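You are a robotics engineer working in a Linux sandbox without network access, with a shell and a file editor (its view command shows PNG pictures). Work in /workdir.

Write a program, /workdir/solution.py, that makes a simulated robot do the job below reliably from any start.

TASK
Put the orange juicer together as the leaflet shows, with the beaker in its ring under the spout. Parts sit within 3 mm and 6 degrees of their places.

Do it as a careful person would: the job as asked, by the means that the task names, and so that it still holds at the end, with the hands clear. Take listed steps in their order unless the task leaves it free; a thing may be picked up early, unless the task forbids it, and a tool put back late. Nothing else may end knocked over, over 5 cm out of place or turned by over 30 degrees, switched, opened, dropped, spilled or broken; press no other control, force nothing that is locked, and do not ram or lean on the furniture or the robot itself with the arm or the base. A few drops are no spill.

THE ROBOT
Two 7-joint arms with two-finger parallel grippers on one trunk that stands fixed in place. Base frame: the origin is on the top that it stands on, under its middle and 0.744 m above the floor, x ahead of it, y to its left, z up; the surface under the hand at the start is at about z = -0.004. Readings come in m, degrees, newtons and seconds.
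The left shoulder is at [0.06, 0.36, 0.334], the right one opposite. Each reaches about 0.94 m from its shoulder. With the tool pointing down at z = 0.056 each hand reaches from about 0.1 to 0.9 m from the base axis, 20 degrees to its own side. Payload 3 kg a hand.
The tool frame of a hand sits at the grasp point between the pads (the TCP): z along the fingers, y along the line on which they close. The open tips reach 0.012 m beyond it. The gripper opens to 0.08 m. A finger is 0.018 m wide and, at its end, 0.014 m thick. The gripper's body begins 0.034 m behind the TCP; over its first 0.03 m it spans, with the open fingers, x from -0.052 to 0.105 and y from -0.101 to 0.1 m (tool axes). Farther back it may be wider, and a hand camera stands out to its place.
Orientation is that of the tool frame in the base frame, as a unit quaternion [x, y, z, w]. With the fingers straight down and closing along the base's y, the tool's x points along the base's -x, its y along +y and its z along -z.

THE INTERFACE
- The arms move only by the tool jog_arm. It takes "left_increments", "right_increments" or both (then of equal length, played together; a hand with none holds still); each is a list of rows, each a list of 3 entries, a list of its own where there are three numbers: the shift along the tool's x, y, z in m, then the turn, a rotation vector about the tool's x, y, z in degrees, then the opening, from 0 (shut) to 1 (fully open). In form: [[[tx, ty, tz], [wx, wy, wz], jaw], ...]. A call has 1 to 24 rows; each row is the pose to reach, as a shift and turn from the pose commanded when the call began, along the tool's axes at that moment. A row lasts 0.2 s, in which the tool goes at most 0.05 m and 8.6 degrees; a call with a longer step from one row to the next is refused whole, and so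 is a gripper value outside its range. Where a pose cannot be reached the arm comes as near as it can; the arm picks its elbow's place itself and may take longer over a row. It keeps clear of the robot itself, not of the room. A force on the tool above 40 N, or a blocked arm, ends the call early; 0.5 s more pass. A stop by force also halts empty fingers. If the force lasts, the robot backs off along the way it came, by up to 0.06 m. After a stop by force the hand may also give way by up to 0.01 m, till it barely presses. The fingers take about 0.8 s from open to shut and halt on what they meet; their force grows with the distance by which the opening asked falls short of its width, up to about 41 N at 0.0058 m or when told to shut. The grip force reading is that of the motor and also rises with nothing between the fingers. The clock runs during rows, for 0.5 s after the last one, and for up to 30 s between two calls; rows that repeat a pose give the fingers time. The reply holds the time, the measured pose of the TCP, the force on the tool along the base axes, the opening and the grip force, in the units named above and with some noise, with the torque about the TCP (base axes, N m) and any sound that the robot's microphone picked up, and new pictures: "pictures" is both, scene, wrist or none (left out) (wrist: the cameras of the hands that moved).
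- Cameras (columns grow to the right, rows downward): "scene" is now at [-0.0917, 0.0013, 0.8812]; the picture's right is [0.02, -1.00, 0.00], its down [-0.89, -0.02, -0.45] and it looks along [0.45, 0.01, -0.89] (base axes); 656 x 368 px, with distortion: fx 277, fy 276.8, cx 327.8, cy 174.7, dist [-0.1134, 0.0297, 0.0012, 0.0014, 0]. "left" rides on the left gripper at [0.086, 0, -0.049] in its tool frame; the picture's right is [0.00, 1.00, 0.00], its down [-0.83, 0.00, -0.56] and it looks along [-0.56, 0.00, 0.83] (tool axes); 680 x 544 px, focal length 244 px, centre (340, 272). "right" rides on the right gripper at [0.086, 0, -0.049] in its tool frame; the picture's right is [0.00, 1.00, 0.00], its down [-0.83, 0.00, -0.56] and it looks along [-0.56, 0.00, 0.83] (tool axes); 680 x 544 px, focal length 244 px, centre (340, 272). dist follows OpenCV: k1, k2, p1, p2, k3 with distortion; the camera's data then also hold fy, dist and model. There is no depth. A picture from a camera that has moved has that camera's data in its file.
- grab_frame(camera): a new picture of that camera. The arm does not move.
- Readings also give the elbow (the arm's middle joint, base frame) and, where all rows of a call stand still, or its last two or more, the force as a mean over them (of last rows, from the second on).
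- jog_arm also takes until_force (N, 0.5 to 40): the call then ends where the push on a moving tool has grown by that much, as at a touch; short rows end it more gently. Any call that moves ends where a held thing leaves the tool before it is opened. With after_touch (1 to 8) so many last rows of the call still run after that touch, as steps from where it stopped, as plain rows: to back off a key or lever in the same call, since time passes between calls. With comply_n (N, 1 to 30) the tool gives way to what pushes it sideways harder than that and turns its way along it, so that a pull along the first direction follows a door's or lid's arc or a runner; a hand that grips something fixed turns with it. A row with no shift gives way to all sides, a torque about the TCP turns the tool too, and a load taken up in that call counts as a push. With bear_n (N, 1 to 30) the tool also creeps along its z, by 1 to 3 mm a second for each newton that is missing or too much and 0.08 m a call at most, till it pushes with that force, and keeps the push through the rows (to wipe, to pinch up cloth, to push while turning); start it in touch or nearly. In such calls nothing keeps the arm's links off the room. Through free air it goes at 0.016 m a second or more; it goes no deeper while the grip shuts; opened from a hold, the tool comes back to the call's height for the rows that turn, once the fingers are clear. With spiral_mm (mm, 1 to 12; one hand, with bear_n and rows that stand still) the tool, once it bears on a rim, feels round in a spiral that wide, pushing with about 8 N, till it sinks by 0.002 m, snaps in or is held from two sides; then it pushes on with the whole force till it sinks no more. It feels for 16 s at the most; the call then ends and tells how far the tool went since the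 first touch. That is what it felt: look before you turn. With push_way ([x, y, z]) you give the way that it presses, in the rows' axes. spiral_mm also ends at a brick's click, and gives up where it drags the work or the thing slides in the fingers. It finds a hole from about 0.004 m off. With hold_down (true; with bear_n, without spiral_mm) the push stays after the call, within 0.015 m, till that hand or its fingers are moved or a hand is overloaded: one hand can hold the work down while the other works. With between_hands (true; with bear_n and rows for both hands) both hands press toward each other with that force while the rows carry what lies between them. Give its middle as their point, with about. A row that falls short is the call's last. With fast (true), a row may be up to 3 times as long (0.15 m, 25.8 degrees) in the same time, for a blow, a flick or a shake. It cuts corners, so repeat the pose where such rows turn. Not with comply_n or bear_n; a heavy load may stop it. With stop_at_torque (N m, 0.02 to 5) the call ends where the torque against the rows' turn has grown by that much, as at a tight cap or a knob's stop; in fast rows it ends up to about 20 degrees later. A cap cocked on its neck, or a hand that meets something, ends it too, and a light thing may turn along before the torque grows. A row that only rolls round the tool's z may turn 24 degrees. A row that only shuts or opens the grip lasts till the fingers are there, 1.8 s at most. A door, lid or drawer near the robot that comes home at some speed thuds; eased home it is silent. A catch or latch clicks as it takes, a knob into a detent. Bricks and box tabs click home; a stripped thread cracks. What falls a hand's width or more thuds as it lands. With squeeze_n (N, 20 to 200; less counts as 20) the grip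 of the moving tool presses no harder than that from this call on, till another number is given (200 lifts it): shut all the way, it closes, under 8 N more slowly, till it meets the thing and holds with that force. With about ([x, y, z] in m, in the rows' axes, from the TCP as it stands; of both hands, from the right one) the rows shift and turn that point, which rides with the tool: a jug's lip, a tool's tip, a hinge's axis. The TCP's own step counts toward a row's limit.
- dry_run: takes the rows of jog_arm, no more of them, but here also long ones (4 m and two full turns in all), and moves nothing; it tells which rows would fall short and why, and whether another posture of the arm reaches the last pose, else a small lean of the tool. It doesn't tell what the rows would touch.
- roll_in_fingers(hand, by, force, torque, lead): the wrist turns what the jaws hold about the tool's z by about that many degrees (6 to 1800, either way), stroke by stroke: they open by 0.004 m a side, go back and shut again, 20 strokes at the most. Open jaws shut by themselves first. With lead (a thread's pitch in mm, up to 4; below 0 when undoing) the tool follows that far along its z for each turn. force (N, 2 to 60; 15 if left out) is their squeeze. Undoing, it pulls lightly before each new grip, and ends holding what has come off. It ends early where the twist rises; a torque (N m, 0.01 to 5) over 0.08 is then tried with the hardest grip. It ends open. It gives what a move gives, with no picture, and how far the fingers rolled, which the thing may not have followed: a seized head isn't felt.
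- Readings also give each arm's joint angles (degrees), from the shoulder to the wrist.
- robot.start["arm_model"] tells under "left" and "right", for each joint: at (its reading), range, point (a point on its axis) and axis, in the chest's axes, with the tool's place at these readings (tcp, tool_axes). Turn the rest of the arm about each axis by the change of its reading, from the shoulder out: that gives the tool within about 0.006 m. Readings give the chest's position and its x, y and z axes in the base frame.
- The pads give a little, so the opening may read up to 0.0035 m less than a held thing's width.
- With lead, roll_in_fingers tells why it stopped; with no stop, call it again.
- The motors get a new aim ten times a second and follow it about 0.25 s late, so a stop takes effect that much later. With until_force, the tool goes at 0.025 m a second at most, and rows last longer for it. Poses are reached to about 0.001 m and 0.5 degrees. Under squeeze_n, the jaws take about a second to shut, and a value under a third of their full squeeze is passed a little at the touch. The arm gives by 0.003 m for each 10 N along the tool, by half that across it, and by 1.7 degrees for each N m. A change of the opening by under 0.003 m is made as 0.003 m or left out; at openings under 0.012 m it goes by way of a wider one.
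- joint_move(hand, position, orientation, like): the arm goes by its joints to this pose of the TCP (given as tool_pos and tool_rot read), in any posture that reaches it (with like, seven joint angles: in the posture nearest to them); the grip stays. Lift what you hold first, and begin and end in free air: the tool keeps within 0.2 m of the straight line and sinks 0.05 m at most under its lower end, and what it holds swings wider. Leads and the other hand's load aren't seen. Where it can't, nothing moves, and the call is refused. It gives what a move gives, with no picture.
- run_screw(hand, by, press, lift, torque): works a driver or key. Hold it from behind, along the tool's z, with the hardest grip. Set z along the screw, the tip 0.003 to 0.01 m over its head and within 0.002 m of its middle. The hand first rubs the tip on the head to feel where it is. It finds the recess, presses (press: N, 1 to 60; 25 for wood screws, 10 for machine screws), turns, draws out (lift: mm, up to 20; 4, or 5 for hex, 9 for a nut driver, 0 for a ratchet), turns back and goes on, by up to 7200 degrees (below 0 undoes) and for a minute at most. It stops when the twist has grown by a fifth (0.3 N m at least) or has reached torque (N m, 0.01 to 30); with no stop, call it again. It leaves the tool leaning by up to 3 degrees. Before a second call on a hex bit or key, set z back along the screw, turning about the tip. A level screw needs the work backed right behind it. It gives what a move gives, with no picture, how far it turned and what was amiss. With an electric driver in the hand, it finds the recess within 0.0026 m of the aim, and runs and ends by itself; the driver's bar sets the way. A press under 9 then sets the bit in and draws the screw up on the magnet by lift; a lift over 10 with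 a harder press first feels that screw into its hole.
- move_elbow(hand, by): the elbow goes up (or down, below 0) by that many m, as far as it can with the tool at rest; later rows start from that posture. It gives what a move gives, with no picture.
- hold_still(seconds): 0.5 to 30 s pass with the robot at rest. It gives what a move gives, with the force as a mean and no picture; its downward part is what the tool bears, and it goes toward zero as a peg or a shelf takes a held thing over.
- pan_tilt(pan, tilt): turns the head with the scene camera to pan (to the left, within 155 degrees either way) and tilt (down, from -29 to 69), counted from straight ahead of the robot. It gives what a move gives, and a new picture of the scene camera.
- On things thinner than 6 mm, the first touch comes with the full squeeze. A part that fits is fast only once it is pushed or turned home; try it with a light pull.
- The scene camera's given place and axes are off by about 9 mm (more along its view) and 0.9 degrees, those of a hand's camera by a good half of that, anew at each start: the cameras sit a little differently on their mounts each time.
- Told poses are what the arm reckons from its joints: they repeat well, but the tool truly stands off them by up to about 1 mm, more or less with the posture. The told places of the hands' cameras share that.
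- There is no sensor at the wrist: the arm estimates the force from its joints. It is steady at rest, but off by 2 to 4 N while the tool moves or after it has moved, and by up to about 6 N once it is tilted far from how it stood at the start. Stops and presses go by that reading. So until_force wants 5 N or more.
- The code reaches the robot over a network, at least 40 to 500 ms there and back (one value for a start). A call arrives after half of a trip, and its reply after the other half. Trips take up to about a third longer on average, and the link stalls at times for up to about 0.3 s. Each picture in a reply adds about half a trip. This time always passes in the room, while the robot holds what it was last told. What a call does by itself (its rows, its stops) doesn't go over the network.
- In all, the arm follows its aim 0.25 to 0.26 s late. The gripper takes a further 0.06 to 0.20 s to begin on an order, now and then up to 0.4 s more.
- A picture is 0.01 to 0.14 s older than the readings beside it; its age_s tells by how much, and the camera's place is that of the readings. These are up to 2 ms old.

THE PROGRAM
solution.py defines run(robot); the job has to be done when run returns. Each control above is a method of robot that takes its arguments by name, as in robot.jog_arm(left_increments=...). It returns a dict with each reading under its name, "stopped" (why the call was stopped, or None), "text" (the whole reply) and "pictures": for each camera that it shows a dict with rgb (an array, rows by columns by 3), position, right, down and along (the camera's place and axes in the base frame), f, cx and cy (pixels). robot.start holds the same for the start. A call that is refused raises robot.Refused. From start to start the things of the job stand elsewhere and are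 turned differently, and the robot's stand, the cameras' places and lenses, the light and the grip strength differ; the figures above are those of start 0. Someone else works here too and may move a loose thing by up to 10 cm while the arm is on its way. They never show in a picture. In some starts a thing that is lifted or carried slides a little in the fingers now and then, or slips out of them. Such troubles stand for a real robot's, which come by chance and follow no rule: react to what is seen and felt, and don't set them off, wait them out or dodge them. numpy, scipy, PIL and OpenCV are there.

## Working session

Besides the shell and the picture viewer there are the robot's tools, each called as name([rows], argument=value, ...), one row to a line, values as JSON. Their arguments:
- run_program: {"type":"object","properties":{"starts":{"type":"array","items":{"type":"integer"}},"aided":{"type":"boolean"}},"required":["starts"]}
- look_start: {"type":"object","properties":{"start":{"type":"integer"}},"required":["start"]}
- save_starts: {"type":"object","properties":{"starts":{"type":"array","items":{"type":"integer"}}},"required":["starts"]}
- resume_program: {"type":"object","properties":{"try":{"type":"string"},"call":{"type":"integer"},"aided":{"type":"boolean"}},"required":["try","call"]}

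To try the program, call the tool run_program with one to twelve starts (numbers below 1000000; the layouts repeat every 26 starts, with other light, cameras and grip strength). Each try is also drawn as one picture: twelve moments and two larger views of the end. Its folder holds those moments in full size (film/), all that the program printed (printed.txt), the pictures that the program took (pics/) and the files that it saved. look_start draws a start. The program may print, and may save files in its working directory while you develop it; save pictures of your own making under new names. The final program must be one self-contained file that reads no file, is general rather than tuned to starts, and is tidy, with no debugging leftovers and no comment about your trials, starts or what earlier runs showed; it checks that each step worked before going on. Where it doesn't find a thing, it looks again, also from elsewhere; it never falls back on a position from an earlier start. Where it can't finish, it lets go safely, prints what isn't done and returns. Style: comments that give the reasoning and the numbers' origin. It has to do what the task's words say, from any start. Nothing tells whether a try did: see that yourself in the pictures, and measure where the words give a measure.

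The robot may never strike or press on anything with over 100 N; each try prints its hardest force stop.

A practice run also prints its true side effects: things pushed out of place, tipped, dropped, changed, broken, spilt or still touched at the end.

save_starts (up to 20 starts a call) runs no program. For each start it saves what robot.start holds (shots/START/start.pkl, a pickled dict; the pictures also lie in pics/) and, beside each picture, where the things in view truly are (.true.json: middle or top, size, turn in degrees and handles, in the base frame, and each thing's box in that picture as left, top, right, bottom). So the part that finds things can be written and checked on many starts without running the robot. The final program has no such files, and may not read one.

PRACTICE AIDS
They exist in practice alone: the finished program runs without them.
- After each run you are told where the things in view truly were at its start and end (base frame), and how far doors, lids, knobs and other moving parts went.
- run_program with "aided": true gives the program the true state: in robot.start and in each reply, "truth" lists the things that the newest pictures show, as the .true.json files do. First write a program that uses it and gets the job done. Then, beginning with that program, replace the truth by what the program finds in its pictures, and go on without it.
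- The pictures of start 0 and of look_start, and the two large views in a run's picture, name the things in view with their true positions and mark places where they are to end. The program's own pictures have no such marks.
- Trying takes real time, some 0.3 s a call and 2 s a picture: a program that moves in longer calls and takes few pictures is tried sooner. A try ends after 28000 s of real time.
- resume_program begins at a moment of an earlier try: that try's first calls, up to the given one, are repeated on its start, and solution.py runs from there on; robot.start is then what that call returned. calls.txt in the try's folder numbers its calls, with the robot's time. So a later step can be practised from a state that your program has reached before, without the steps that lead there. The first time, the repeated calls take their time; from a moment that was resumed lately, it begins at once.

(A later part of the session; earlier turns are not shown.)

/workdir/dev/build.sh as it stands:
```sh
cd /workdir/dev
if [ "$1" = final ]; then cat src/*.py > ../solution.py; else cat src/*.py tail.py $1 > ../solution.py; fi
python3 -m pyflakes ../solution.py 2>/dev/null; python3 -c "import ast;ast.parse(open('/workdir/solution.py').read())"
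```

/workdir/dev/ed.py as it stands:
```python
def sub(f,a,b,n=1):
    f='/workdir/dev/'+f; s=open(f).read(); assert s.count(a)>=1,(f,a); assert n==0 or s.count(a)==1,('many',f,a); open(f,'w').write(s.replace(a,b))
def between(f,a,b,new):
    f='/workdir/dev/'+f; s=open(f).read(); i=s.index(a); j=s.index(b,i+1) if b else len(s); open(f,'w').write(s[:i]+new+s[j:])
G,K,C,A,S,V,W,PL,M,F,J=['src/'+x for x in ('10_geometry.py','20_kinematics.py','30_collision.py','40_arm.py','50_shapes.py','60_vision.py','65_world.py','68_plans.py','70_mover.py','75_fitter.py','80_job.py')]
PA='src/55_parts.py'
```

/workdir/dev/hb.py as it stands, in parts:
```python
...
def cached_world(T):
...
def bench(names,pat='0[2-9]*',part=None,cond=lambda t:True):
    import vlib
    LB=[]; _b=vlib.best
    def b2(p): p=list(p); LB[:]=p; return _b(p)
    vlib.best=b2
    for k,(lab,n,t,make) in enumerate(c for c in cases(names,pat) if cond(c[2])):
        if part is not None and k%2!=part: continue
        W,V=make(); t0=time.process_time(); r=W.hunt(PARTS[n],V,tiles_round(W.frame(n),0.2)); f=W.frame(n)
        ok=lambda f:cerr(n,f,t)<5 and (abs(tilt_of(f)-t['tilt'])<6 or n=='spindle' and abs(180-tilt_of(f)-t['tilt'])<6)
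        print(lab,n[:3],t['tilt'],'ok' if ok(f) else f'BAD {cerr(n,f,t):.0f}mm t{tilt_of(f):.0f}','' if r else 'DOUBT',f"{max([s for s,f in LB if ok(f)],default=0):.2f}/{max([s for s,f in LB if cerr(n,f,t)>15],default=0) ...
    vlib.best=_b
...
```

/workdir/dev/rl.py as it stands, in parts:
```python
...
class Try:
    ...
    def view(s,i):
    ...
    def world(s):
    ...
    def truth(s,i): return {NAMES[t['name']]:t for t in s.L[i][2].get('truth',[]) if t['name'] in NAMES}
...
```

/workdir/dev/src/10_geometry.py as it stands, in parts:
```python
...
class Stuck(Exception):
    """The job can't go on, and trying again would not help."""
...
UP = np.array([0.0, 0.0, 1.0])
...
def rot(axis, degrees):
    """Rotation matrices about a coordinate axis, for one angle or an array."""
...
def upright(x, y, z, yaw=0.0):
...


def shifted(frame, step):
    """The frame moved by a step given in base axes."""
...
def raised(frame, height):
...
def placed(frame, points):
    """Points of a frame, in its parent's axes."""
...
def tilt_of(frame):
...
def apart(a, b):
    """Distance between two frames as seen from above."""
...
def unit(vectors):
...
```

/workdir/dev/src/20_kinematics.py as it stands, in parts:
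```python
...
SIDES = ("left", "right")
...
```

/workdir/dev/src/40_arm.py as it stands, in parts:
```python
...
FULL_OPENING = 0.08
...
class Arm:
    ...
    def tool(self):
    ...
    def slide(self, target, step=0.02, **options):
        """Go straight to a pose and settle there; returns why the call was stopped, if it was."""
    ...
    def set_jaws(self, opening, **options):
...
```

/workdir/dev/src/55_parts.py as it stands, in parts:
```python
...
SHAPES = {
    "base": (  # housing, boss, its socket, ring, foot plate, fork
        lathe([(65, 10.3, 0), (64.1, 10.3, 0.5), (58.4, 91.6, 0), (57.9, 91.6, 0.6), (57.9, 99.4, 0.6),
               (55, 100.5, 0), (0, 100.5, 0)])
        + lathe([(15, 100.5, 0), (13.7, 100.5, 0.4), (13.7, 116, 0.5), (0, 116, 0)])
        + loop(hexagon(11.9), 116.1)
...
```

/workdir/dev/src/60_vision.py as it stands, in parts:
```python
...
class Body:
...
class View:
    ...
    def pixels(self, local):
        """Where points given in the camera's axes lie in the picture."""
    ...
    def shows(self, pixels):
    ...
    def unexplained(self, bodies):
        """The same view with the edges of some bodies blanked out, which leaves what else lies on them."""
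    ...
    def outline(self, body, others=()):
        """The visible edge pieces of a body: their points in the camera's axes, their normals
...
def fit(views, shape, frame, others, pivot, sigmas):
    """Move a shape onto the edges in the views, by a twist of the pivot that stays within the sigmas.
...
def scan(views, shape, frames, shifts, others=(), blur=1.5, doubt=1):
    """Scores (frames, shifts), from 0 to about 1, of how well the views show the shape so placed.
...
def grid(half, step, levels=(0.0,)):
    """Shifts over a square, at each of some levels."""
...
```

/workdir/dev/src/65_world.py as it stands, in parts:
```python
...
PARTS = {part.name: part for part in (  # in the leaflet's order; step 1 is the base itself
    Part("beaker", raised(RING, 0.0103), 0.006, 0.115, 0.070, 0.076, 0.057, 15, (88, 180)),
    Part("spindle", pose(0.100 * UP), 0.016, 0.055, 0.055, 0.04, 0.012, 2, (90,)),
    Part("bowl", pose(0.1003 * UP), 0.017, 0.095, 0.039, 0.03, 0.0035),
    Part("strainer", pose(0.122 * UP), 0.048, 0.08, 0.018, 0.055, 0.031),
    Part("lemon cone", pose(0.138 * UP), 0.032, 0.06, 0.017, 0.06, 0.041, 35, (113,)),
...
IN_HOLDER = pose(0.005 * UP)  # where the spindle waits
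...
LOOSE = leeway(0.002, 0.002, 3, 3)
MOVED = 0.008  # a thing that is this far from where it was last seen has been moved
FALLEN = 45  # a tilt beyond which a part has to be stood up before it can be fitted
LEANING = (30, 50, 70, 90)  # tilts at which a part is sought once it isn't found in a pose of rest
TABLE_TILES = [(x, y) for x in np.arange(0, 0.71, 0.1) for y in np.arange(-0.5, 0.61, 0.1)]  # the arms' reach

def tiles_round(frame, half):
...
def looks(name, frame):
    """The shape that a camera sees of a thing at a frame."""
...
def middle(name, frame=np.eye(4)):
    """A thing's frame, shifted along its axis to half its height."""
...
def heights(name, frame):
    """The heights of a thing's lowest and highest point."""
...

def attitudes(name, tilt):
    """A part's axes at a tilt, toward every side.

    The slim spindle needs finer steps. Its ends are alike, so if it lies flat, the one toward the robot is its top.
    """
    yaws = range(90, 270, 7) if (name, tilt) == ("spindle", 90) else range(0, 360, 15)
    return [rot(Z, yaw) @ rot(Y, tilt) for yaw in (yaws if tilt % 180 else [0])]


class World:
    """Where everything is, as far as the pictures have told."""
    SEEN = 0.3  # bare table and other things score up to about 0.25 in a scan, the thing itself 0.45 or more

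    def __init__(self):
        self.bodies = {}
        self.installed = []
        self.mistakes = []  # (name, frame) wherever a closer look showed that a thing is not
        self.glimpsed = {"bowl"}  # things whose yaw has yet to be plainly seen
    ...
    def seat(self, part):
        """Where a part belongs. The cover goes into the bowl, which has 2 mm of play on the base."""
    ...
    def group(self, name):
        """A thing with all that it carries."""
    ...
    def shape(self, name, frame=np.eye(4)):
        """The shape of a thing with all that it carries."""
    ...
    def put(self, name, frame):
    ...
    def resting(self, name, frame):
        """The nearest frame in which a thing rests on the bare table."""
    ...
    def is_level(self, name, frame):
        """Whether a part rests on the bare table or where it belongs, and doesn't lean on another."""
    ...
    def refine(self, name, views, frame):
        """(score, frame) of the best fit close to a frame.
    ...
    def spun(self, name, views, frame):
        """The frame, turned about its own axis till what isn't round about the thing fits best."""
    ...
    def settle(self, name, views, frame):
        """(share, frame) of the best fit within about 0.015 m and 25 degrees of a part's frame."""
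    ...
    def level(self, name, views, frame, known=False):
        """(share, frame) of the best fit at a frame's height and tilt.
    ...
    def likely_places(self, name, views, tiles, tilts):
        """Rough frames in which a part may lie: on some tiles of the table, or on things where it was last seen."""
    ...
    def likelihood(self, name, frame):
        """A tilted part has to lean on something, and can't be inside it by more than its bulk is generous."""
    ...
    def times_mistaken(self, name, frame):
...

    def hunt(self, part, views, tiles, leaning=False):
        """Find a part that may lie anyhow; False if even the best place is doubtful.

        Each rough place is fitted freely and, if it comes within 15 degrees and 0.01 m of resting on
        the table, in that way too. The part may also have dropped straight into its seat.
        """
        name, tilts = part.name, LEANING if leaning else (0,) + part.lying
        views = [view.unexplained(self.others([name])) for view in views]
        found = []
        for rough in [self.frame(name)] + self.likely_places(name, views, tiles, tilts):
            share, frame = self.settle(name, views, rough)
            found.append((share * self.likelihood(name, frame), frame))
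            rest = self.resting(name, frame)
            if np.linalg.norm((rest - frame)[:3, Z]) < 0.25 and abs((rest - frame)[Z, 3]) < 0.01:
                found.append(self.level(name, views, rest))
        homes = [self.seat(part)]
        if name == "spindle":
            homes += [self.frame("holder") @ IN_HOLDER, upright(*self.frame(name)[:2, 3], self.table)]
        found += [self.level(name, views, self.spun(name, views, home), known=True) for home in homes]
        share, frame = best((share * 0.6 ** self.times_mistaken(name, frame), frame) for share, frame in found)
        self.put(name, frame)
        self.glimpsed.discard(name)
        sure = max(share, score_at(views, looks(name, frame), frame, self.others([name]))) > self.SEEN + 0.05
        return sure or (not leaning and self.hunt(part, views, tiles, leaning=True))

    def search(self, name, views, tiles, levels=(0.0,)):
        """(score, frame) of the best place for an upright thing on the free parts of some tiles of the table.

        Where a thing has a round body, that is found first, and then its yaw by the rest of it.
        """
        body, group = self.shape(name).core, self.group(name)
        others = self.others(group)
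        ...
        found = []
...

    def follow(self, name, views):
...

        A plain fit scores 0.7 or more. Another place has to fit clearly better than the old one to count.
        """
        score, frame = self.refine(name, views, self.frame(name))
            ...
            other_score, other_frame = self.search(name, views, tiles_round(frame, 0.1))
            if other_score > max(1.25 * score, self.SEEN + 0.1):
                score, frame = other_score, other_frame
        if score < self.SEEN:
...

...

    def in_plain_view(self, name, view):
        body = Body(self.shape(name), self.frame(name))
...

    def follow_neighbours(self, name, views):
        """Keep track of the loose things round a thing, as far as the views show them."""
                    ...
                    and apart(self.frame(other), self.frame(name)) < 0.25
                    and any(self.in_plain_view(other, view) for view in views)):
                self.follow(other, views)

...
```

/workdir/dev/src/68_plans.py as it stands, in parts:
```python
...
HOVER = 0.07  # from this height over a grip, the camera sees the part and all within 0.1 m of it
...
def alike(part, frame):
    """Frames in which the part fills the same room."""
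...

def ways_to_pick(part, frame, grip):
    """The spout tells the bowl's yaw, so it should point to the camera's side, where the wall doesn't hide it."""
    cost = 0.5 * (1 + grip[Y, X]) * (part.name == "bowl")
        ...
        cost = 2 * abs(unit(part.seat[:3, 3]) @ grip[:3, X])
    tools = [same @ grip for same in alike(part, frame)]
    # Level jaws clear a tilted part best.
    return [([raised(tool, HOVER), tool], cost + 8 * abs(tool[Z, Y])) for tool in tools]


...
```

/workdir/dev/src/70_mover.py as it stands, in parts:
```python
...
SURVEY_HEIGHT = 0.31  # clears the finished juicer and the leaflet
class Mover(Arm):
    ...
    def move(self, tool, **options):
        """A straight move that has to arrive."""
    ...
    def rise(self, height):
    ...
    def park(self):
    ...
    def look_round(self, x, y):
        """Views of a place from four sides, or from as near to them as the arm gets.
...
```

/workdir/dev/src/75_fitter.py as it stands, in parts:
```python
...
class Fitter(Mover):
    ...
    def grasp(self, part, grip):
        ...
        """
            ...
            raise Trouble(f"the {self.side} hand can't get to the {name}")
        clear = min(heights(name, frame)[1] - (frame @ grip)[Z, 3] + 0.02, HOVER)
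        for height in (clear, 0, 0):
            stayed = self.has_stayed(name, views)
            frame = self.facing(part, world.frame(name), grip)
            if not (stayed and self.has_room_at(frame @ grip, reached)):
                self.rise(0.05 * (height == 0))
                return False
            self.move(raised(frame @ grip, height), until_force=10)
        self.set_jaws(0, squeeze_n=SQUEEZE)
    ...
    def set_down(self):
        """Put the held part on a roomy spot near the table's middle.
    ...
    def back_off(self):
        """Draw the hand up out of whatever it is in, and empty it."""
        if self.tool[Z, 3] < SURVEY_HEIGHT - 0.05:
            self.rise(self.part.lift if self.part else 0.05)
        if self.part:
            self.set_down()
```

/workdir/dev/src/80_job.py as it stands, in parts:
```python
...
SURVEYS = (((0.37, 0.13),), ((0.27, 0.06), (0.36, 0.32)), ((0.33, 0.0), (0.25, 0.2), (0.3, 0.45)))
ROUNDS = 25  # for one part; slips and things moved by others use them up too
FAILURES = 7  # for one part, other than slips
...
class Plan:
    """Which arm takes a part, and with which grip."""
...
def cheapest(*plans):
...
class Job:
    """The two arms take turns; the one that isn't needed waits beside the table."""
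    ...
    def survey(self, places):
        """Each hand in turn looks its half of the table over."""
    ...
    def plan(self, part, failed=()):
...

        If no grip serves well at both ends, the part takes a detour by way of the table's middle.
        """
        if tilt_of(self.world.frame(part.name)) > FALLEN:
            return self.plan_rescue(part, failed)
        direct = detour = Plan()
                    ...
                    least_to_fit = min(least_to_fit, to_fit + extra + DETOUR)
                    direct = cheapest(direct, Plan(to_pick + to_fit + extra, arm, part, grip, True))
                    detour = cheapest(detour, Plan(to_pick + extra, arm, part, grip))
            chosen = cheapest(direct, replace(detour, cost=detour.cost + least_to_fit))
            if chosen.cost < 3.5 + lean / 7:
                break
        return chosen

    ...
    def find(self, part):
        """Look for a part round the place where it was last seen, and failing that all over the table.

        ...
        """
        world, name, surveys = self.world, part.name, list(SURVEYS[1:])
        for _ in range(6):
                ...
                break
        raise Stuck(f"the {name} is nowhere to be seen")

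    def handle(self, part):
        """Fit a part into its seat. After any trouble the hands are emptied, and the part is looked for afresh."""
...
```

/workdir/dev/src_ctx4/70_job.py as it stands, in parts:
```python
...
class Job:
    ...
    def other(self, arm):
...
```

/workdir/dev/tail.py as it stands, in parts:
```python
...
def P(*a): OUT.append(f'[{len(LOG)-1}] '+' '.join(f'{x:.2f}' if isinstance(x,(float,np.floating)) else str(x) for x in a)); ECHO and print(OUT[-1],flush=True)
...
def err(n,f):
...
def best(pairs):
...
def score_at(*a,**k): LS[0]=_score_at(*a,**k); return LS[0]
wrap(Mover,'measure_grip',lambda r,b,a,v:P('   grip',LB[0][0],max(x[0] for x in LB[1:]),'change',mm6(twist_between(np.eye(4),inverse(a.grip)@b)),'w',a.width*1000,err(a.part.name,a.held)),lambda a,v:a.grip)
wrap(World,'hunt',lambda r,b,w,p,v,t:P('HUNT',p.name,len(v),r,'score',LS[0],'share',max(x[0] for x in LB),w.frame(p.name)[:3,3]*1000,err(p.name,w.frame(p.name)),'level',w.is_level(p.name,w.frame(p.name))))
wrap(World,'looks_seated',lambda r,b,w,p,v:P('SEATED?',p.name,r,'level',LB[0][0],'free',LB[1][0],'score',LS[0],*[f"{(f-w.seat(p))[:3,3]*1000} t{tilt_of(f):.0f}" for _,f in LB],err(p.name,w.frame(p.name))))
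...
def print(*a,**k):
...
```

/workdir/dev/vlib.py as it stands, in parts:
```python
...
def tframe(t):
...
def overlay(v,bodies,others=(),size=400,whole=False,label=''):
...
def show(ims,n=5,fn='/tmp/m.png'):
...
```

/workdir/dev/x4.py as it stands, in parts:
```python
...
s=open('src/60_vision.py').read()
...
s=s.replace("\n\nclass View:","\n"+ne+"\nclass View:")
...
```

```bash
cd /workdir/dev; cat > e_.py <<'EOF'
from ed import *
between(W,'    def hunt(','    def search(','''    def hunt(self, part, views, tiles, tilts):
        """The likeliest frame of a part that lies at about one of some tilts, and whether that is beyond doubt.

        Each rough place is fitted freely and, if it comes within 15 degrees and 0.01 m of resting on
        the table, in that way too. The part may also have dropped straight into its seat.
        """
        name, others = part.name, self.others([part.name])
        views = [view.unexplained(others) for view in views]
        found = []
        for rough in [self.frame(name)] + self.likely_places(name, views, tiles, tilts):
            share, frame = self.settle(name, views, rough)
            found.append((share * self.likelihood(name, frame), frame))
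            rest = self.resting(name, frame)
            if np.linalg.norm((rest - frame)[:3, Z]) < 0.25 and abs((rest - frame)[Z, 3]) < 0.01:
                found.append(self.level(name, views, rest))
        homes = [self.seat(part)]
        if name == "spindle":
            homes += [self.frame("holder") @ IN_HOLDER, upright(*self.frame(name)[:2, 3], self.table)]
        found += [self.level(name, views, self.spun(name, views, home), known=True) for home in homes]
        share, frame = best((share * 0.6 ** self.times_mistaken(name, frame), frame) for share, frame in found)
        return frame, max(share, score_at(views, looks(name, frame), frame, others)) > self.SEEN + 0.05

''')
between(W,'def attitudes(','class World:','''def attitudes(name, tilt):
    """A part's axes at a tilt, toward every side.

    The slim spindle needs finer steps. Its ends are alike, and the one toward the robot counts as its top.
    """
    yaws = range(90, 270, 7) if name == "spindle" else range(0, 360, 15)
    return [rot(Z, yaw) @ rot(Y, tilt) for yaw in (yaws if tilt % 180 else [0])]


''')
sub(W,'''LEANING = (30, 50, 70, 90)  # tilts at which a part is sought once it isn't found in a pose of rest
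''','')
sub(W,"FALLEN = 45  # a tilt beyond which a part has to be stood up","FALLEN = 45  # a tilt beyond which a small part has to be stood up")
sub(J,'''ROUNDS = 25''','''LEANING = (30, 50, 70, 90)  # tilts at which a wide part may lean on something; the fit makes up the rest
ROUNDS = 25''')
between(J,'        world, name, surveys = self.world','        raise Stuck(f"the {name} is nowhere','''        world, name, surveys, resting = self.world, part.name, list(SURVEYS[1:]), (0,) + part.lying
        for _ in range(6):
            last = world.frame(name)
            arm = self.arms[int(last[Y, 3] < 0)]
            arm.other.park()
            arm.set_jaws(FULL_OPENING)
            views = arm.look_round(*last[:2, 3])
            world.follow_neighbours(name, views)
            frame, sure = world.hunt(part, views, tiles_round(last, 0.2), resting)
            if not (sure or part.lying):
                frame, sure = world.hunt(part, views, tiles_round(last, 0.2), LEANING)
            if not (sure or surveys):
                break
            if not sure:
                frame = world.hunt(part, self.survey(surveys.pop(0)), TABLE_TILES, resting)[0]
            world.put(name, frame)
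            if sure and apart(frame, last) < 0.1:
                world.glimpsed.discard(name)
                return
''')
sub(J,"        if tilt_of(self.world.frame(part.name)) > FALLEN:\n","        if part.lying and tilt_of(self.world.frame(part.name)) > FALLEN:\n")
sub(PL,'''def ways_to_pick(part, frame, grip):
''','''def way_out(part, frame):
    """The direction from a grip into free air: up, but a finger in a tilted bowl has to leave by its opening."""
    return unit(UP + frame[:3, Z] * (part.name == "bowl"))


def ways_to_pick(part, frame, grip):
''')
sub(PL,'''    tools = [same @ grip for same in alike(part, frame)]
    # Level jaws clear a tilted part best.
    return [([raised(tool, HOVER), tool], cost + 8 * abs(tool[Z, Y])) for tool in tools]
''','''    tools, out = [same @ grip for same in alike(part, frame)], HOVER * way_out(part, frame)
    # Level jaws clear a tilted part best.
    return [([shifted(tool, out), tool], cost + 8 * abs(tool[Z, Y])) for tool in tools]
''')
sub(F,'''        clear = min(heights(name, frame)[1] - (frame @ grip)[Z, 3] + 0.02, HOVER)
        for height in (clear, 0, 0):
''','''        out = way_out(part, frame)
        top = ((placed(frame, SHAPES[name].edges["point"]) - (frame @ grip)[:3, 3]) @ out).max()
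        for height in (min(top + 0.02, HOVER), 0, 0):
''')
sub(F,'''                self.rise(0.05 * (height == 0))
''','''                self.slide(shifted(self.tool, 0.05 * (height == 0) * out))
''')
sub(F,"self.move(raised(frame @ grip, height), until_force=10)","self.move(shifted(frame @ grip, height * out), until_force=10)")
sub('tail.py','''lambda r,b,w,p,v,t:P('HUNT',p.name,len(v),r,'score',LS[0],'share',max(x[0] for x in LB),w.frame(p.name)[:3,3]*1000,err(p.name,w.frame(p.name)),'level',w.is_level(p.name,w.frame(p.name))))''','''lambda r,b,w,p,v,*t:P('HUNT',p.name,len(v),r[1],'score',LS[0],'share',max(x[0] for x in LB),r[0][:3,3]*1000,err(p.name,r[0]),'level',w.is_level(p.name,r[0])))''')
sub('hb.py',"r=W.hunt(PARTS[n],V,tiles_round(W.frame(n),0.2)); f=W.frame(n)","f,r=W.hunt(PARTS[n],V,tiles_round(W.frame(n),0.2),(0,)+PARTS[n].lying)")
EOF
python3 e_.py; python3 lint.py; sh build.sh
```

```text
once: ['__add__']
no doc: []
long: [] lines 2240
```

run_program(starts=[224], aided=true)

```text
start 224: the program ran to its end; ended at 740 s after 397 calls; force stops 0; side effects: none; picture: runs/034_start224/film.png
truly, at the start (base frame, m): juicer base middle [0.3, 0.039, 0.052], turned 94.0 degrees; juice beaker middle [0.437, -0.127, 0.031], turned -109.0 degrees; drive spindle middle [0.253, 0.166, 0.034], turned -79.0 degrees; juicer bowl middle [0.277, 0.353, 0.016], turned -168.0 degrees; pulp strainer middle [0.165, -0.16, 0.002], turned 8.0 degrees; lemon cone middle [0.36, 0.204, 0.015], turned 3.0 degrees; orange cone middle [0.334, -0.124, 0.021], turned 59.0 degrees; dust cover middle [0.417, -0.405, 0.038], turned 28.0 degrees; leaflet middle [0.551, 0.298, 0.126], turned -90.0 degrees
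truly, at the end (base frame, m): juicer base middle [0.3, 0.039, 0.052], turned 94.0 degrees; juice beaker middle [0.369, 0.045, 0.041], turned -87.0 degrees; juicer bowl middle [0.275, 0.037, 0.116], turned 94.0 degrees; pulp strainer middle [0.26, 0.037, 0.124], turned 33.0 degrees; orange cone middle [0.26, 0.037, 0.162], turned 82.0 degrees; dust cover middle [0.26, 0.036, 0.176], turned 138.0 degrees
The beaker is in its place.
The spindle is in its place.
Trying again: the bowl is not plainly seen where it was.
Trying again: the bowl is not plainly seen in its seat.
The bowl is in its place.
The strainer is in its place.
The lemon cone is in its place.
Trying again: the orange cone slipped out of the fingers.
The orange cone is in its place.
The cover is in its place.
The juicer is put together.
```

```bash
cd /workdir/dev; sed -n '/spindle is in its/,/bowl is in its/p' ../runs/034_start224/dev.txt | cut -c1-170 | grep -v "PLAN\|grip"; sed -n '126,131p' ../runs/033_start224/calls.txt | cut -c1-100; cat > mkres.py <<'EOF'
# python3 mkres.py TRY part last_part x y : stub that resumes with the world of that try
from hb import *
T=Try(sys.argv[1]); W=cached_world(T); n=sys.argv[2]
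open('e7.py','w').write(f'''
def begin(s):
    w=s.world; w.table={float(W.table)}; w.wall=np.array({W.wall.tolist()}); w.glimpsed=set()
    w.bodies={{n:Body(SHAPES[n],np.array(f)) for n,f in { {k:b.frame.tolist() for k,b in W.bodies.items()} }.items()}}
    for a,m in zip(s.arms,{[T.A[k].mount.tolist() for k in SIDES]}): a.mount=np.array(m)
    for n in list(PARTS)[:list(PARTS).index({n!r})]: w.put(n,w.seat(PARTS[n])); w.installed.append(n)
    w.put({n!r},upright({sys.argv[4]},{sys.argv[5]},w.table)); s.find(PARTS[{n!r}])
    for n in list(PARTS)[:list(PARTS).index({sys.argv[3]!r})+1]: s.handle(PARTS[n])
    raise Stuck('end of test')
Job.begin=begin
''')
EOF
OMP_NUM_THREADS=1 python3 mkres.py 033_start224 bowl bowl 0.26 0.037; sh build.sh e7.py
```

```text
[102] >>> The spindle is in its place.
[107]    follow bowl 1 True [0.79] moved 0.9 err [ 0.5 -0.1 -0.2] yaw -0.0
[108] >>> Trying again: the bowl is not plainly seen where it was.
[126] HUNT bowl 4 True score 0.82 share 0.76 [280.6 337.5  -6.2] err [ 0.3 -0.4 -0.2] yaw 0.1 level True
[134]    travel right True 5 [  71.   38.   -1.   99.    1.   43. -115.]
[137]    follow bowl 1 True [0.82] moved 0.6 err [ 0.9 -0.5 -0.2] yaw 0.1
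[141]    follow bowl 1 True [0.76] moved 0.4 err [ 0.9 -0.2 -0.2] yaw 0.1
[145]    follow bowl 1 True [0.73] moved 0.4 err [ 0.9 -0.  -0.2] yaw 0.5
[156]    follow base 1 True [0.77] moved 0.6 err [ 0.5 -0.6 -0.2] yaw -0.4
[159]    follow base 1 True [0.72] moved 0.2 err [ 0.4 -0.8 -0.2] yaw -0.3
[161]    lower [ 0.1 -0.3 -0.5] F [ 0.5 -0.3 -0.3]
[165]    follow base 1 True [0.69, 0.67, 0.12, 0.14] moved 0.4 err [ 0.1 -0.9 -0.2] yaw -0.2
[165] SEATED? bowl False level 0.61 free 0.49 score -0.12 [-0.1  0.  -0. ] t0 [ 0.2  0.1 -0.5] t0 err [ 0.7 -0.6  0.1] yaw -0.2
[165] >>> Trying again: the bowl is not plainly seen in its seat.
[170]    travel right True 4 [-130.   -8.    0.  132.    0.   56.    0.]
[185] HUNT bowl 4 True score 0.70 share 0.87 [260.3  36.5  94.1] err [0.8 0.5 0.1] yaw -0.1 level True
[185] >>> The bowl is in its place.
126 237.2 s hold_still
127 237.6 s grab_frame
128 239.6 s jog_arm
129 242.0 s hold_still
130 244.4 s joint_move
131 247.0 s joint_move
```

resume_program(try="033_start224", call=129, aided=true)

```text
start 224: the program ran to its end; ended at 529 s after 123 calls; force stops 0; side effects: none; picture: runs/035_start224/film.png
truly, at the start (base frame, m): juicer base middle [0.3, 0.039, 0.052], turned 94.0 degrees; juice beaker middle [0.437, -0.127, 0.031], turned -109.0 degrees; drive spindle middle [0.253, 0.166, 0.034], turned -79.0 degrees; juicer bowl middle [0.277, 0.353, 0.016], turned -168.0 degrees; pulp strainer middle [0.165, -0.16, 0.002], turned 8.0 degrees; lemon cone middle [0.36, 0.204, 0.015], turned 3.0 degrees; orange cone middle [0.334, -0.124, 0.021], turned 59.0 degrees; dust cover middle [0.417, -0.405, 0.038], turned 28.0 degrees; leaflet middle [0.551, 0.298, 0.126], turned -90.0 degrees
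truly, at the end (base frame, m): juicer base middle [0.3, 0.039, 0.052], turned 94.0 degrees; juice beaker middle [0.369, 0.045, 0.041], turned -94.0 degrees; drive spindle middle [0.26, 0.037, 0.129], turned -146.0 degrees; juicer bowl middle [0.276, 0.038, 0.116], turned 95.0 degrees; pulp strainer middle [0.165, -0.16, 0.002], turned 8.0 degrees; lemon cone middle [0.36, 0.204, 0.015], turned 3.0 degrees; orange cone middle [0.334, -0.124, 0.021], turned 59.0 degrees; dust cover middle [0.417, -0.405, 0.038], turned 28.0 degrees
Not done, since end of test. Still to be fitted: strainer, lemon cone, orange cone, cover.
```

```bash
cd /workdir/dev; cut -c1-150 ../runs/035_start224/dev.txt | head -40; grep -h "SEATED? bowl" ../runs/03[234]*/dev.txt | awk '{print $4,$10}' | tr '\n' ';'
```

```text
[4]    travel right True 4 [-130.   -8.    0.  132.    0.   56.    0.]
[19]    follow base 4 True [0.62, 0.05, 0.06, 0.05] moved 0.4 err [ 0.4  0.  -0.1] yaw 0.3
[19] HUNT bowl 4 False score 0.01 share 0.03 [262.1  36.8  94.2] cerr [ 81.6 -14.7  42.6] tilt 0/65 level True
[19] HUNT bowl 4 True score 0.58 share 0.48 [183.5  34.1  51.7] cerr [ 0.4 -0.3  0. ] tilt 65/65 level False
[19] PLAN bowl 8.65 ('right', -40, True) cpu 15 t 279.30
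[23]    travel left True 4 [-130.   -8.    0.  132.    0.   56.    0.]
[28]    travel right True 4 [ 75.   5.  11. 145. -58.  32. -30.]
[31]    follow bowl 1 True [0.73] moved 0.4 cerr [ 0.8 -0.3 -0.4] tilt 65/65
[35]    follow bowl 1 True [0.8] moved 0.3 cerr [ 0.6 -0.6 -0.4] tilt 65/65
[39]    follow bowl 1 True [0.47] moved 0.5 cerr [-0.  -0.4 -1.2] tilt 66/65
[45]    grip 0.64 0.61 change [-0.7  0.1  0.6  2.1  1.1  0.7] w 3.70 cerr [ 0.9 -0.3 -0.6] tilt 67/65
[51]    grip 0.75 0.76 change [ 0.6 -0.1 -0.8  0.2 -1.8 -0.3] w 3.70 err [-0.3  0.4  3.5] yaw -0.6 tilt 1.7/2
[51]    follow base 1 True [0.65, 0.65, 0.59, 0.57] moved 0.8 err [ 1.2  0.1 -0.1] yaw -1.5
[54]    grip 0.88 0.68 change [-0.1 -0.1  0.2  0.2 -0.  -0.1] w 3.70 err [-0.   0.3  0.8] yaw -0.4 tilt 0.3/0
[54]    follow base 1 True [0.33, 0.76, 0.5, 0.76] moved 129.7 err [-123.7   35.1   -0.1] yaw -1.3
[58]    grip 0.50 0.67 change [ 0.7  0.4  1.4 -0.6 -2.1 -0.2] w 3.70 cerr [ 0.7 -0.4 -0.4] tilt 47/47
[62]    grip 1.07 0.87 change [-0.1 -0.3 -0.6 -0.2 -0.7 -0.2] w 3.70 cerr [ 0.6 -0.2 -0.1] tilt 47/47
[65]    grip 0.91 0.71 change [-0.4  0.1  0.3 -0.2 -0.   0.3] w 3.70 cerr [ 0.4  0.5 -0.4] tilt 47/47
[68]    grip 0.98 0.78 change [ 0.3 -0.2  0.5  0.1  0.1  0.2] w 3.70 cerr [ 0.4 -0.5 -0.3] tilt 47/46
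[73]    grip 1.07 0.87 change [-0.2 -0.1  0.  -0.1  0.  -0. ] w 3.70 err [-0.7  0.9  1.1] yaw -0.2 tilt 0.3/0
[73]    follow base 1 True [0.6, 0.42, 0.78, 0.69] moved 93.4 err [-77.9  50.1  -0.1] yaw -179.7
[77]    grip 1.01 0.81 change [ 0.5  0.2 -0.1  0.3  0.1 -0.1] w 3.70 cerr [ 0.6 -0.3 -0.9] tilt 47/46
[80]    grip 1.07 0.87 change [-0.1 -0.2 -0.3 -0.1 -0.4 -0. ] w 3.70 cerr [ 0.9  0.2 -0.5] tilt 46/46
[83]    grip 1.01 0.81 change [-0.1 -0.1  0.1 -0.1  0.   0.1] w 3.70 cerr [ 0.6 -0.  -0.6] tilt 46/46
[86]    grip 0.95 0.75 change [-0.2  0.3  0.3 -0.1 -0.1  0.2] w 3.70 cerr [ 0.1 -0.3 -0.8] tilt 46/46
[91]    grip 1.09 0.89 change [ 0.1 -0.1 -0.2  0.  -0.1 -0.3] w 3.70 err [-0.6  0.1  1. ] yaw 0.3 tilt 0.4/1
[91]    follow base 1 True [0.48, 0.41, 0.7, 0.68] moved 105.4 err [-92.7  48.6  -0.1] yaw -179.4
[95]    grip 0.49 0.59 change [ 0.5 -0.   7.   0.6 -0.5  0. ] w 3.20 cerr [-0.  -0.6 -2.7] tilt 46/44
[98]    grip 0.63 1.18 change [ 1.6  0.3 -2.6 -0.1 -5.2 -0.6] w 3.20 cerr [ 0.1 -0.   0.4] tilt 41/41
[101]    grip 1.44 1.24 change [ 0.3 -0.2  0.1 -0.1  0.   0. ] w 3.20 cerr [ 0.1 -0.6 -0.1] tilt 41/41
[104]    grip 1.51 1.31 change [ 0.   0.3  0.3 -0.1 -0.1 -0.1] w 3.20 cerr [ 0.9 -0.8  0.5] tilt 40/40
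[109]    grip 1.32 1.13 change [ 0.3 -0.1  0.1  0.2 -0.1 -0.2] w 3.20 err [ 1.  -0.1  0.5] yaw -0.0 tilt 0.5/0
[109]    follow base 1 True [0.66, 0.42, 0.21, 0.21] moved 0.9 err [ 1.7 -0.1 -0.1] yaw -1.0
[112]    grip 0.78 0.85 change [ 4.   0.3  3.2  0.7 -2.4 -0.4] w 2.70 err [ 0.1 -1.6  6. ] yaw -1.0 tilt 2.9/3
[112]    follow base 1 True [0.55, 0.55, 0.23, 0.31] moved 0.7 err [ 1.1 -0.4 -0.1] yaw 0.2
[114]    lower [ 1.  -0.6 -0.3] F [ 0.4 -0.7  5. ]
[118]    follow base 1 True [0.55, 0.54, 0.15, 0.04] moved 0.6 err [ 0.9  0.2 -0.1] yaw -0.0
[118] SEATED? bowl True level 0.53 free 0.43 score 0.66 [ 0.1  0.1 -0. ] t0 [-0.  -0.  -0.5] t0 err [ 0.4 -0.2  0.2] yaw -1.0
[118] >>> Not done, since end of test. Still to be fitted: strainer, lemon cone, orange cone, cover.
[123]    travel right True 4 [-130.   -8.    0.  132.    0.   56.    0.]
True 0.76;True 0.73;True 0.81;True 0.69;True 0.62;True 0.83;True 0.73;True 0.66;True 0.76;True 0.65;True 0.82;True 0.63;True 0.74;True 0.73;True 0.69;True 0.78;True 0.70;True 0.82;True 0.68;True 0.82;True 0.77;True 0.75;True 0.83;False -0.12;
```

```bash
cd /workdir/dev; cat > q.py <<'EOF'
from hb import *
T0=Try('033_start224'); W=cached_world(T0); T=Try('035_start224'); T.A=T0.A
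T.p=T.p[-len(T.g):]
for n in ('beaker','spindle'): W.put(n,W.seat(PARTS[n])); W.installed.append(n)
del W.bodies['bowl']; ims=[]
for i in (54,73,91):
    v=T.view(i); b=tframe(T.truth(i)['bowl']); b=fit([v],SHAPES['bowl'],b,(),b,LOOSE)[1]; v.foreground.append(Body(SHAPES['bowl'],b))
    for lab,u in (('raw',v),('unex',v.unexplained(v.foreground))):
        R=[W.refine('base',[u],W.frame('base')),W.search('base',[u],tiles_round(W.frame('base'),0.1))]
        print(i,lab,[(round(float(s),2),round(float(scan([u],W.shape('base'),[f],grid(0,1),W.others(W.group('base')),blur=1,doubt=15)[0,0]),2),round(apart(f,W.frame('base'))*1000)) for s,f in R])
        if lab=='raw': ims+=[overlay(v,[Body(W.shape('base'),f)],v.foreground,whole=True,size=450) for s,f in R]
show(ims[::2]+ims[1::2],3)
EOF
OMP_NUM_THREADS=1 python3 q.py
```

```text
54 raw [(0.42, 0.19, 1), (0.71, 0.36, 148)]
54 unex [(0.42, 0.19, 1), (0.73, 0.36, 148)]
73 raw [(0.64, 0.23, 1), (0.62, 0.32, 88)]
73 unex [(0.64, 0.23, 1), (0.53, 0.28, 1)]
91 raw [(0.65, 0.27, 1), (0.52, 0.19, 1)]
91 unex [(0.65, 0.27, 1), (0.52, 0.19, 1)]
```

View /tmp/m.png

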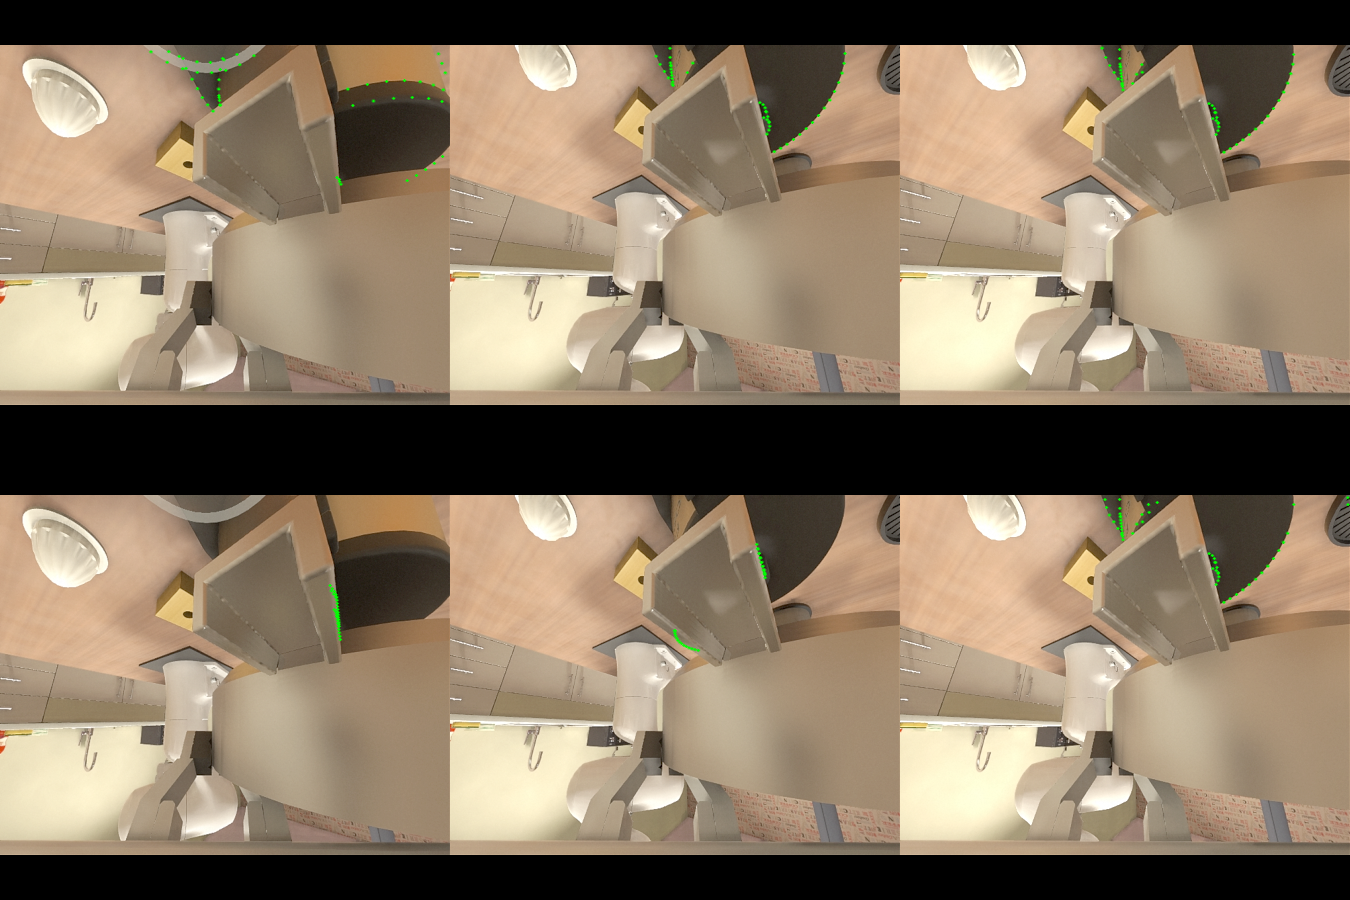

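```bash
cd /workdir/dev; cat > e_.py <<'EOF'
from ed import *
between(W,'    def in_plain_view(','    def follow_neighbours(','''    def share_in_view(self, name, views, frame):
        """The largest share of a thing's outline that one of the views would show at a frame."""
        body, others, shares = Body(self.shape(name), frame), self.others(self.group(name)), [0]
        for view in views:
            local, _, weight = view.outline(body, others + view.foreground)
            shares.append(weight @ view.shows(view.pixels(local)) / (view.outline(body)[2].sum() + 1))
        return max(shares)

''')
sub(W,"and any(self.in_plain_view(other, view) for view in views)):","and self.share_in_view(other, views, self.frame(other)) > 0.7):")
sub(W,'''            if other_score > max(1.25 * score, self.SEEN + 0.1):
''','''            if other_score > max(1.25 * score, self.SEEN + 0.1) and self.share_in_view(name, views, other_frame) > 0.2:
''')
sub(W,'''        A plain fit scores 0.7 or more. Another place has to fit clearly better than the old one to count.
''','''        A plain fit scores 0.7 or more. Another place counts only if it fits clearly better than
        the old one, and with more than a sliver of its outline.
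''')
sub(J,'''        if part.lying and tilt_of(self.world.frame(part.name)) > FALLEN:
''','''        steep = tilt_of(self.world.frame(part.name)) > FALLEN
        if steep and part.lying:
''')
sub(J,'''                    direct = cheapest(direct, Plan(to_pick + to_fit + extra, arm, part, grip, True))
                    detour = cheapest(detour, Plan(to_pick + extra, arm, part, grip))
''','''                    detour = cheapest(detour, Plan(to_pick + extra, arm, part, grip))
                    if not steep:
                        direct = cheapest(direct, Plan(to_pick + to_fit + extra, arm, part, grip, True))
''')
sub(J,'''        If no grip serves well at both ends, the part takes a detour by way of the table's middle.
''','''        If no grip serves well at both ends, or the part leans steeply on something, it takes a
        detour by way of the table's middle.
''')
sub(W,"FALLEN = 45  # a tilt beyond which a small part has to be stood up","FALLEN = 45  # a tilt beyond which a part has to be stood up")
sub(F,'''        """Draw the hand up out of whatever it is in, and empty it."""
        if self.tool[Z, 3] < SURVEY_HEIGHT - 0.05:
            self.rise(self.part.lift if self.part else 0.05)
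        if self.part:
            self.set_down()
''','''        """Draw the hand up out of whatever it is in, and empty it. A held part is lifted no higher than it has to be."""
        if self.part:
            self.rise(np.clip(self.part.lift - self.height, 0, self.part.lift))
            self.set_down()
        elif self.tool[Z, 3] < SURVEY_HEIGHT - 0.05:
            self.rise(0.05)
''')
sub(F,"A held part is lifted no higher than it has to be.","A held part goes no higher than it has to.")
EOF
python3 e_.py; python3 lint.py; sh build.sh e7.py
```

```text
once: ['__add__']
no doc: []
long: [] lines 2248
```

resume_program(try="033_start224", call=129, aided=true)

```text
start 224: the program ran to its end; ended at 439 s after 90 calls; force stops 0; side effects: none; picture: runs/036_start224/film.png
truly, at the start (base frame, m): juicer base middle [0.3, 0.039, 0.052], turned 94.0 degrees; juice beaker middle [0.437, -0.127, 0.031], turned -109.0 degrees; drive spindle middle [0.253, 0.166, 0.034], turned -79.0 degrees; juicer bowl middle [0.277, 0.353, 0.016], turned -168.0 degrees; pulp strainer middle [0.165, -0.16, 0.002], turned 8.0 degrees; lemon cone middle [0.36, 0.204, 0.015], turned 3.0 degrees; orange cone middle [0.334, -0.124, 0.021], turned 59.0 degrees; dust cover middle [0.417, -0.405, 0.038], turned 28.0 degrees; leaflet middle [0.551, 0.298, 0.126], turned -90.0 degrees
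truly, at the end (base frame, m): juicer base middle [0.3, 0.039, 0.052], turned 94.0 degrees; juice beaker middle [0.369, 0.045, 0.041], turned -94.0 degrees; drive spindle middle [0.26, 0.037, 0.129], turned -146.0 degrees; juicer bowl middle [0.276, 0.038, 0.116], turned 94.0 degrees; pulp strainer middle [0.165, -0.16, 0.002], turned 8.0 degrees; lemon cone middle [0.36, 0.204, 0.015], turned 3.0 degrees; orange cone middle [0.334, -0.124, 0.021], turned 59.0 degrees; dust cover middle [0.417, -0.405, 0.038], turned 28.0 degrees
Not done, since end of test. Still to be fitted: strainer, lemon cone, orange cone, cover.
```

```bash
cd /workdir/dev; cut -c1-130 ../runs/036_start224/dev.txt | grep -v "travel" | head -30; sh build.sh
```

```text
[19]    follow base 4 True [0.62, 0.05, 0.06, 0.06] moved 0.5 err [ 0.4  0.1 -0.1] yaw 0.2
[19] HUNT bowl 4 False score -0.00 share 0.04 [261.8  36.7  94.2] cerr [ 81.3 -14.8  42.6] tilt 0/65 level True
[19] HUNT bowl 4 True score 0.59 share 0.46 [183.4  34.1  51.5] cerr [ 0.3 -0.3 -0.2] tilt 65/65 level False
[19] PLAN bowl 12.41 ('left', -55, False) cpu 23 t 278.20
[24]    follow bowl 1 True [0.63] moved 0.5 cerr [ 0.2  0.2 -0.5] tilt 65/65
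[28]    follow bowl 1 True [0.52] moved 0.3 cerr [ 0.5  0.4 -0.8] tilt 65/65
[32]    follow bowl 1 True [0.47] moved 0.2 cerr [0.5 0.3 0. ] tilt 65/65
[38]    grip 0.99 0.70 change [ 0.4  0.1  0.4 -2.3 -0.  -0.8] w 4.00 cerr [ 1.8 -0.3  1. ] tilt 65/65
[44] STOPPED jog_arm stopped in row 10 (left hand): the arm was blocked; the commanded pose is now the measured one
[44]    lower [ 247.9 -221.5  -85.8] F [-3.   1.  -3.9]
[46] PLAN bowl 0.94 ('right', 0, True) cpu 1 t 354.30
[56]    follow bowl 1 True [0.82] moved 4.4 err [ 0.  -1.  -0.1] yaw 0.0
[60]    follow bowl 1 True [0.8] moved 0.2 err [ 0.1 -0.8 -0.1] yaw -0.0
[64]    follow bowl 1 True [0.72] moved 0.2 err [-0.1 -0.9 -0.1] yaw -0.0
[70]    grip 1.55 1.35 change [-0.1  0.1 -0.   0.4  0.   0.7] w 3.00 err [-0.5 -0.7  0.6] yaw -0.5 tilt 0.6/1
[75]    grip 0.54 1.10 change [-0.8 -0.   5.1  0.2 -0.  -0.6] w 3.00 err [ 0.9 -0.3  0.1] yaw -0.3
[75]    follow base 1 True [0.8] moved 0.5 err [ 0.7 -0.3 -0.1] yaw 0.1
[78]    grip 1.30 1.10 change [ 0.1 -0.   0.  -0.  -0.   0.1] w 3.00 err [ 0.8 -0.4  0. ] yaw 0.1 tilt 0.3/0
[78]    follow base 1 True [0.68, 0.68, 0.13, 0.15] moved 0.2 err [ 0.9 -0.2 -0.1] yaw 0.0
[80]    lower [ 0.6  0.4 -0.2] F [-0.8 -1.1  5.2]
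[85]    follow base 1 True [0.69, 0.69, 0.24, 0.07] moved 0.6 err [ 1.3  0.1 -0.1] yaw -0.1
[85] SEATED? bowl True level 0.59 free 0.46 score 0.64 [ 0.1  0.  -0. ] t0 [ 0.1 -0.3 -0.7] t0 err [ 0.8 -0.6  0.2] yaw -0.1
[85] >>> Not done, since end of test. Still to be fitted: strainer, lemon cone, orange cone, cover.
[90] END cpu 117.51
```

```bash
cd /workdir/dev; cat build.sh; sh build.sh final; python3 lint.py; wc -l ../solution.py; tail -60 ../solution.py
```

```text
cd /workdir/dev
if [ "$1" = final ]; then cat src/*.py > ../solution.py; else cat src/*.py tail.py $1 > ../solution.py; fi
python3 -m pyflakes ../solution.py 2>/dev/null; python3 -c "import ast;ast.parse(open('/workdir/solution.py').read())"
once: ['__add__']
no doc: []
long: [] lines 2248
2248 ../solution.py
            if not sure:
                frame = world.hunt(part, self.survey(surveys.pop(0)), TABLE_TILES, resting)[0]
            world.put(name, frame)
            if sure and apart(frame, last) < 0.1:
                world.glimpsed.discard(name)
                return
        raise Stuck(f"the {name} is nowhere to be seen")

    def handle(self, part):
        """Fit a part into its seat. After any trouble the hands are emptied, and the part is looked for afresh."""
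        world, failed, in_doubt = self.world, [], False
        for _ in range(ROUNDS):
            plan = Plan()
            try:
                if in_doubt:
                    for arm in self.arms:
                        arm.back_off()
                    self.find(part)
                    if world.is_seated(part, world.frame(part.name)):
                        world.put(part.name, world.seat(part))
                        world.installed.append(part.name)
                if part.name in world.installed:
                    return
                if len(failed) >= FAILURES:
                    break
                plan = self.plan_room(failed) or self.plan(part, failed)
                in_doubt = plan.carry_out()
            except Trouble as trouble:
                print(f"Trying again: {trouble}.")
                in_doubt = True
                if not isinstance(trouble, Slip):
                    failed.append(plan)
        raise Stuck(f"the {part.name} could not be fitted")

    def withdraw(self):
        """Leave the hands empty and clear of everything."""
        for arm in self.arms:
            with suppress(Trouble):
                arm.back_off()
            with suppress(Trouble):
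                if arm.part:  # there is no way to a free spot, so it is let down right here
                    drop = heights(arm.part.name, arm.held)[0] - self.world.table
                    arm.slide(raised(arm.tool, -drop), until_force=TOUCH)
                    arm.release(arm.held)
                arm.park()


def run(robot):
    """Do the job, or as much of it as can be done, and leave the hands clear."""
    job = Job(robot)
    try:
        job.begin()
        for part in PARTS.values():
            job.handle(part)
            print(f"The {part.name} is in its place.")
        print("The juicer is put together.")
    except (Stuck, Trouble, robot.Refused) as reason:
        missing = ", ".join(name for name in PARTS if name not in job.world.installed)
        print(f"Not done, since {reason}. Still to be fitted: {missing}.")
    job.withdraw()
```

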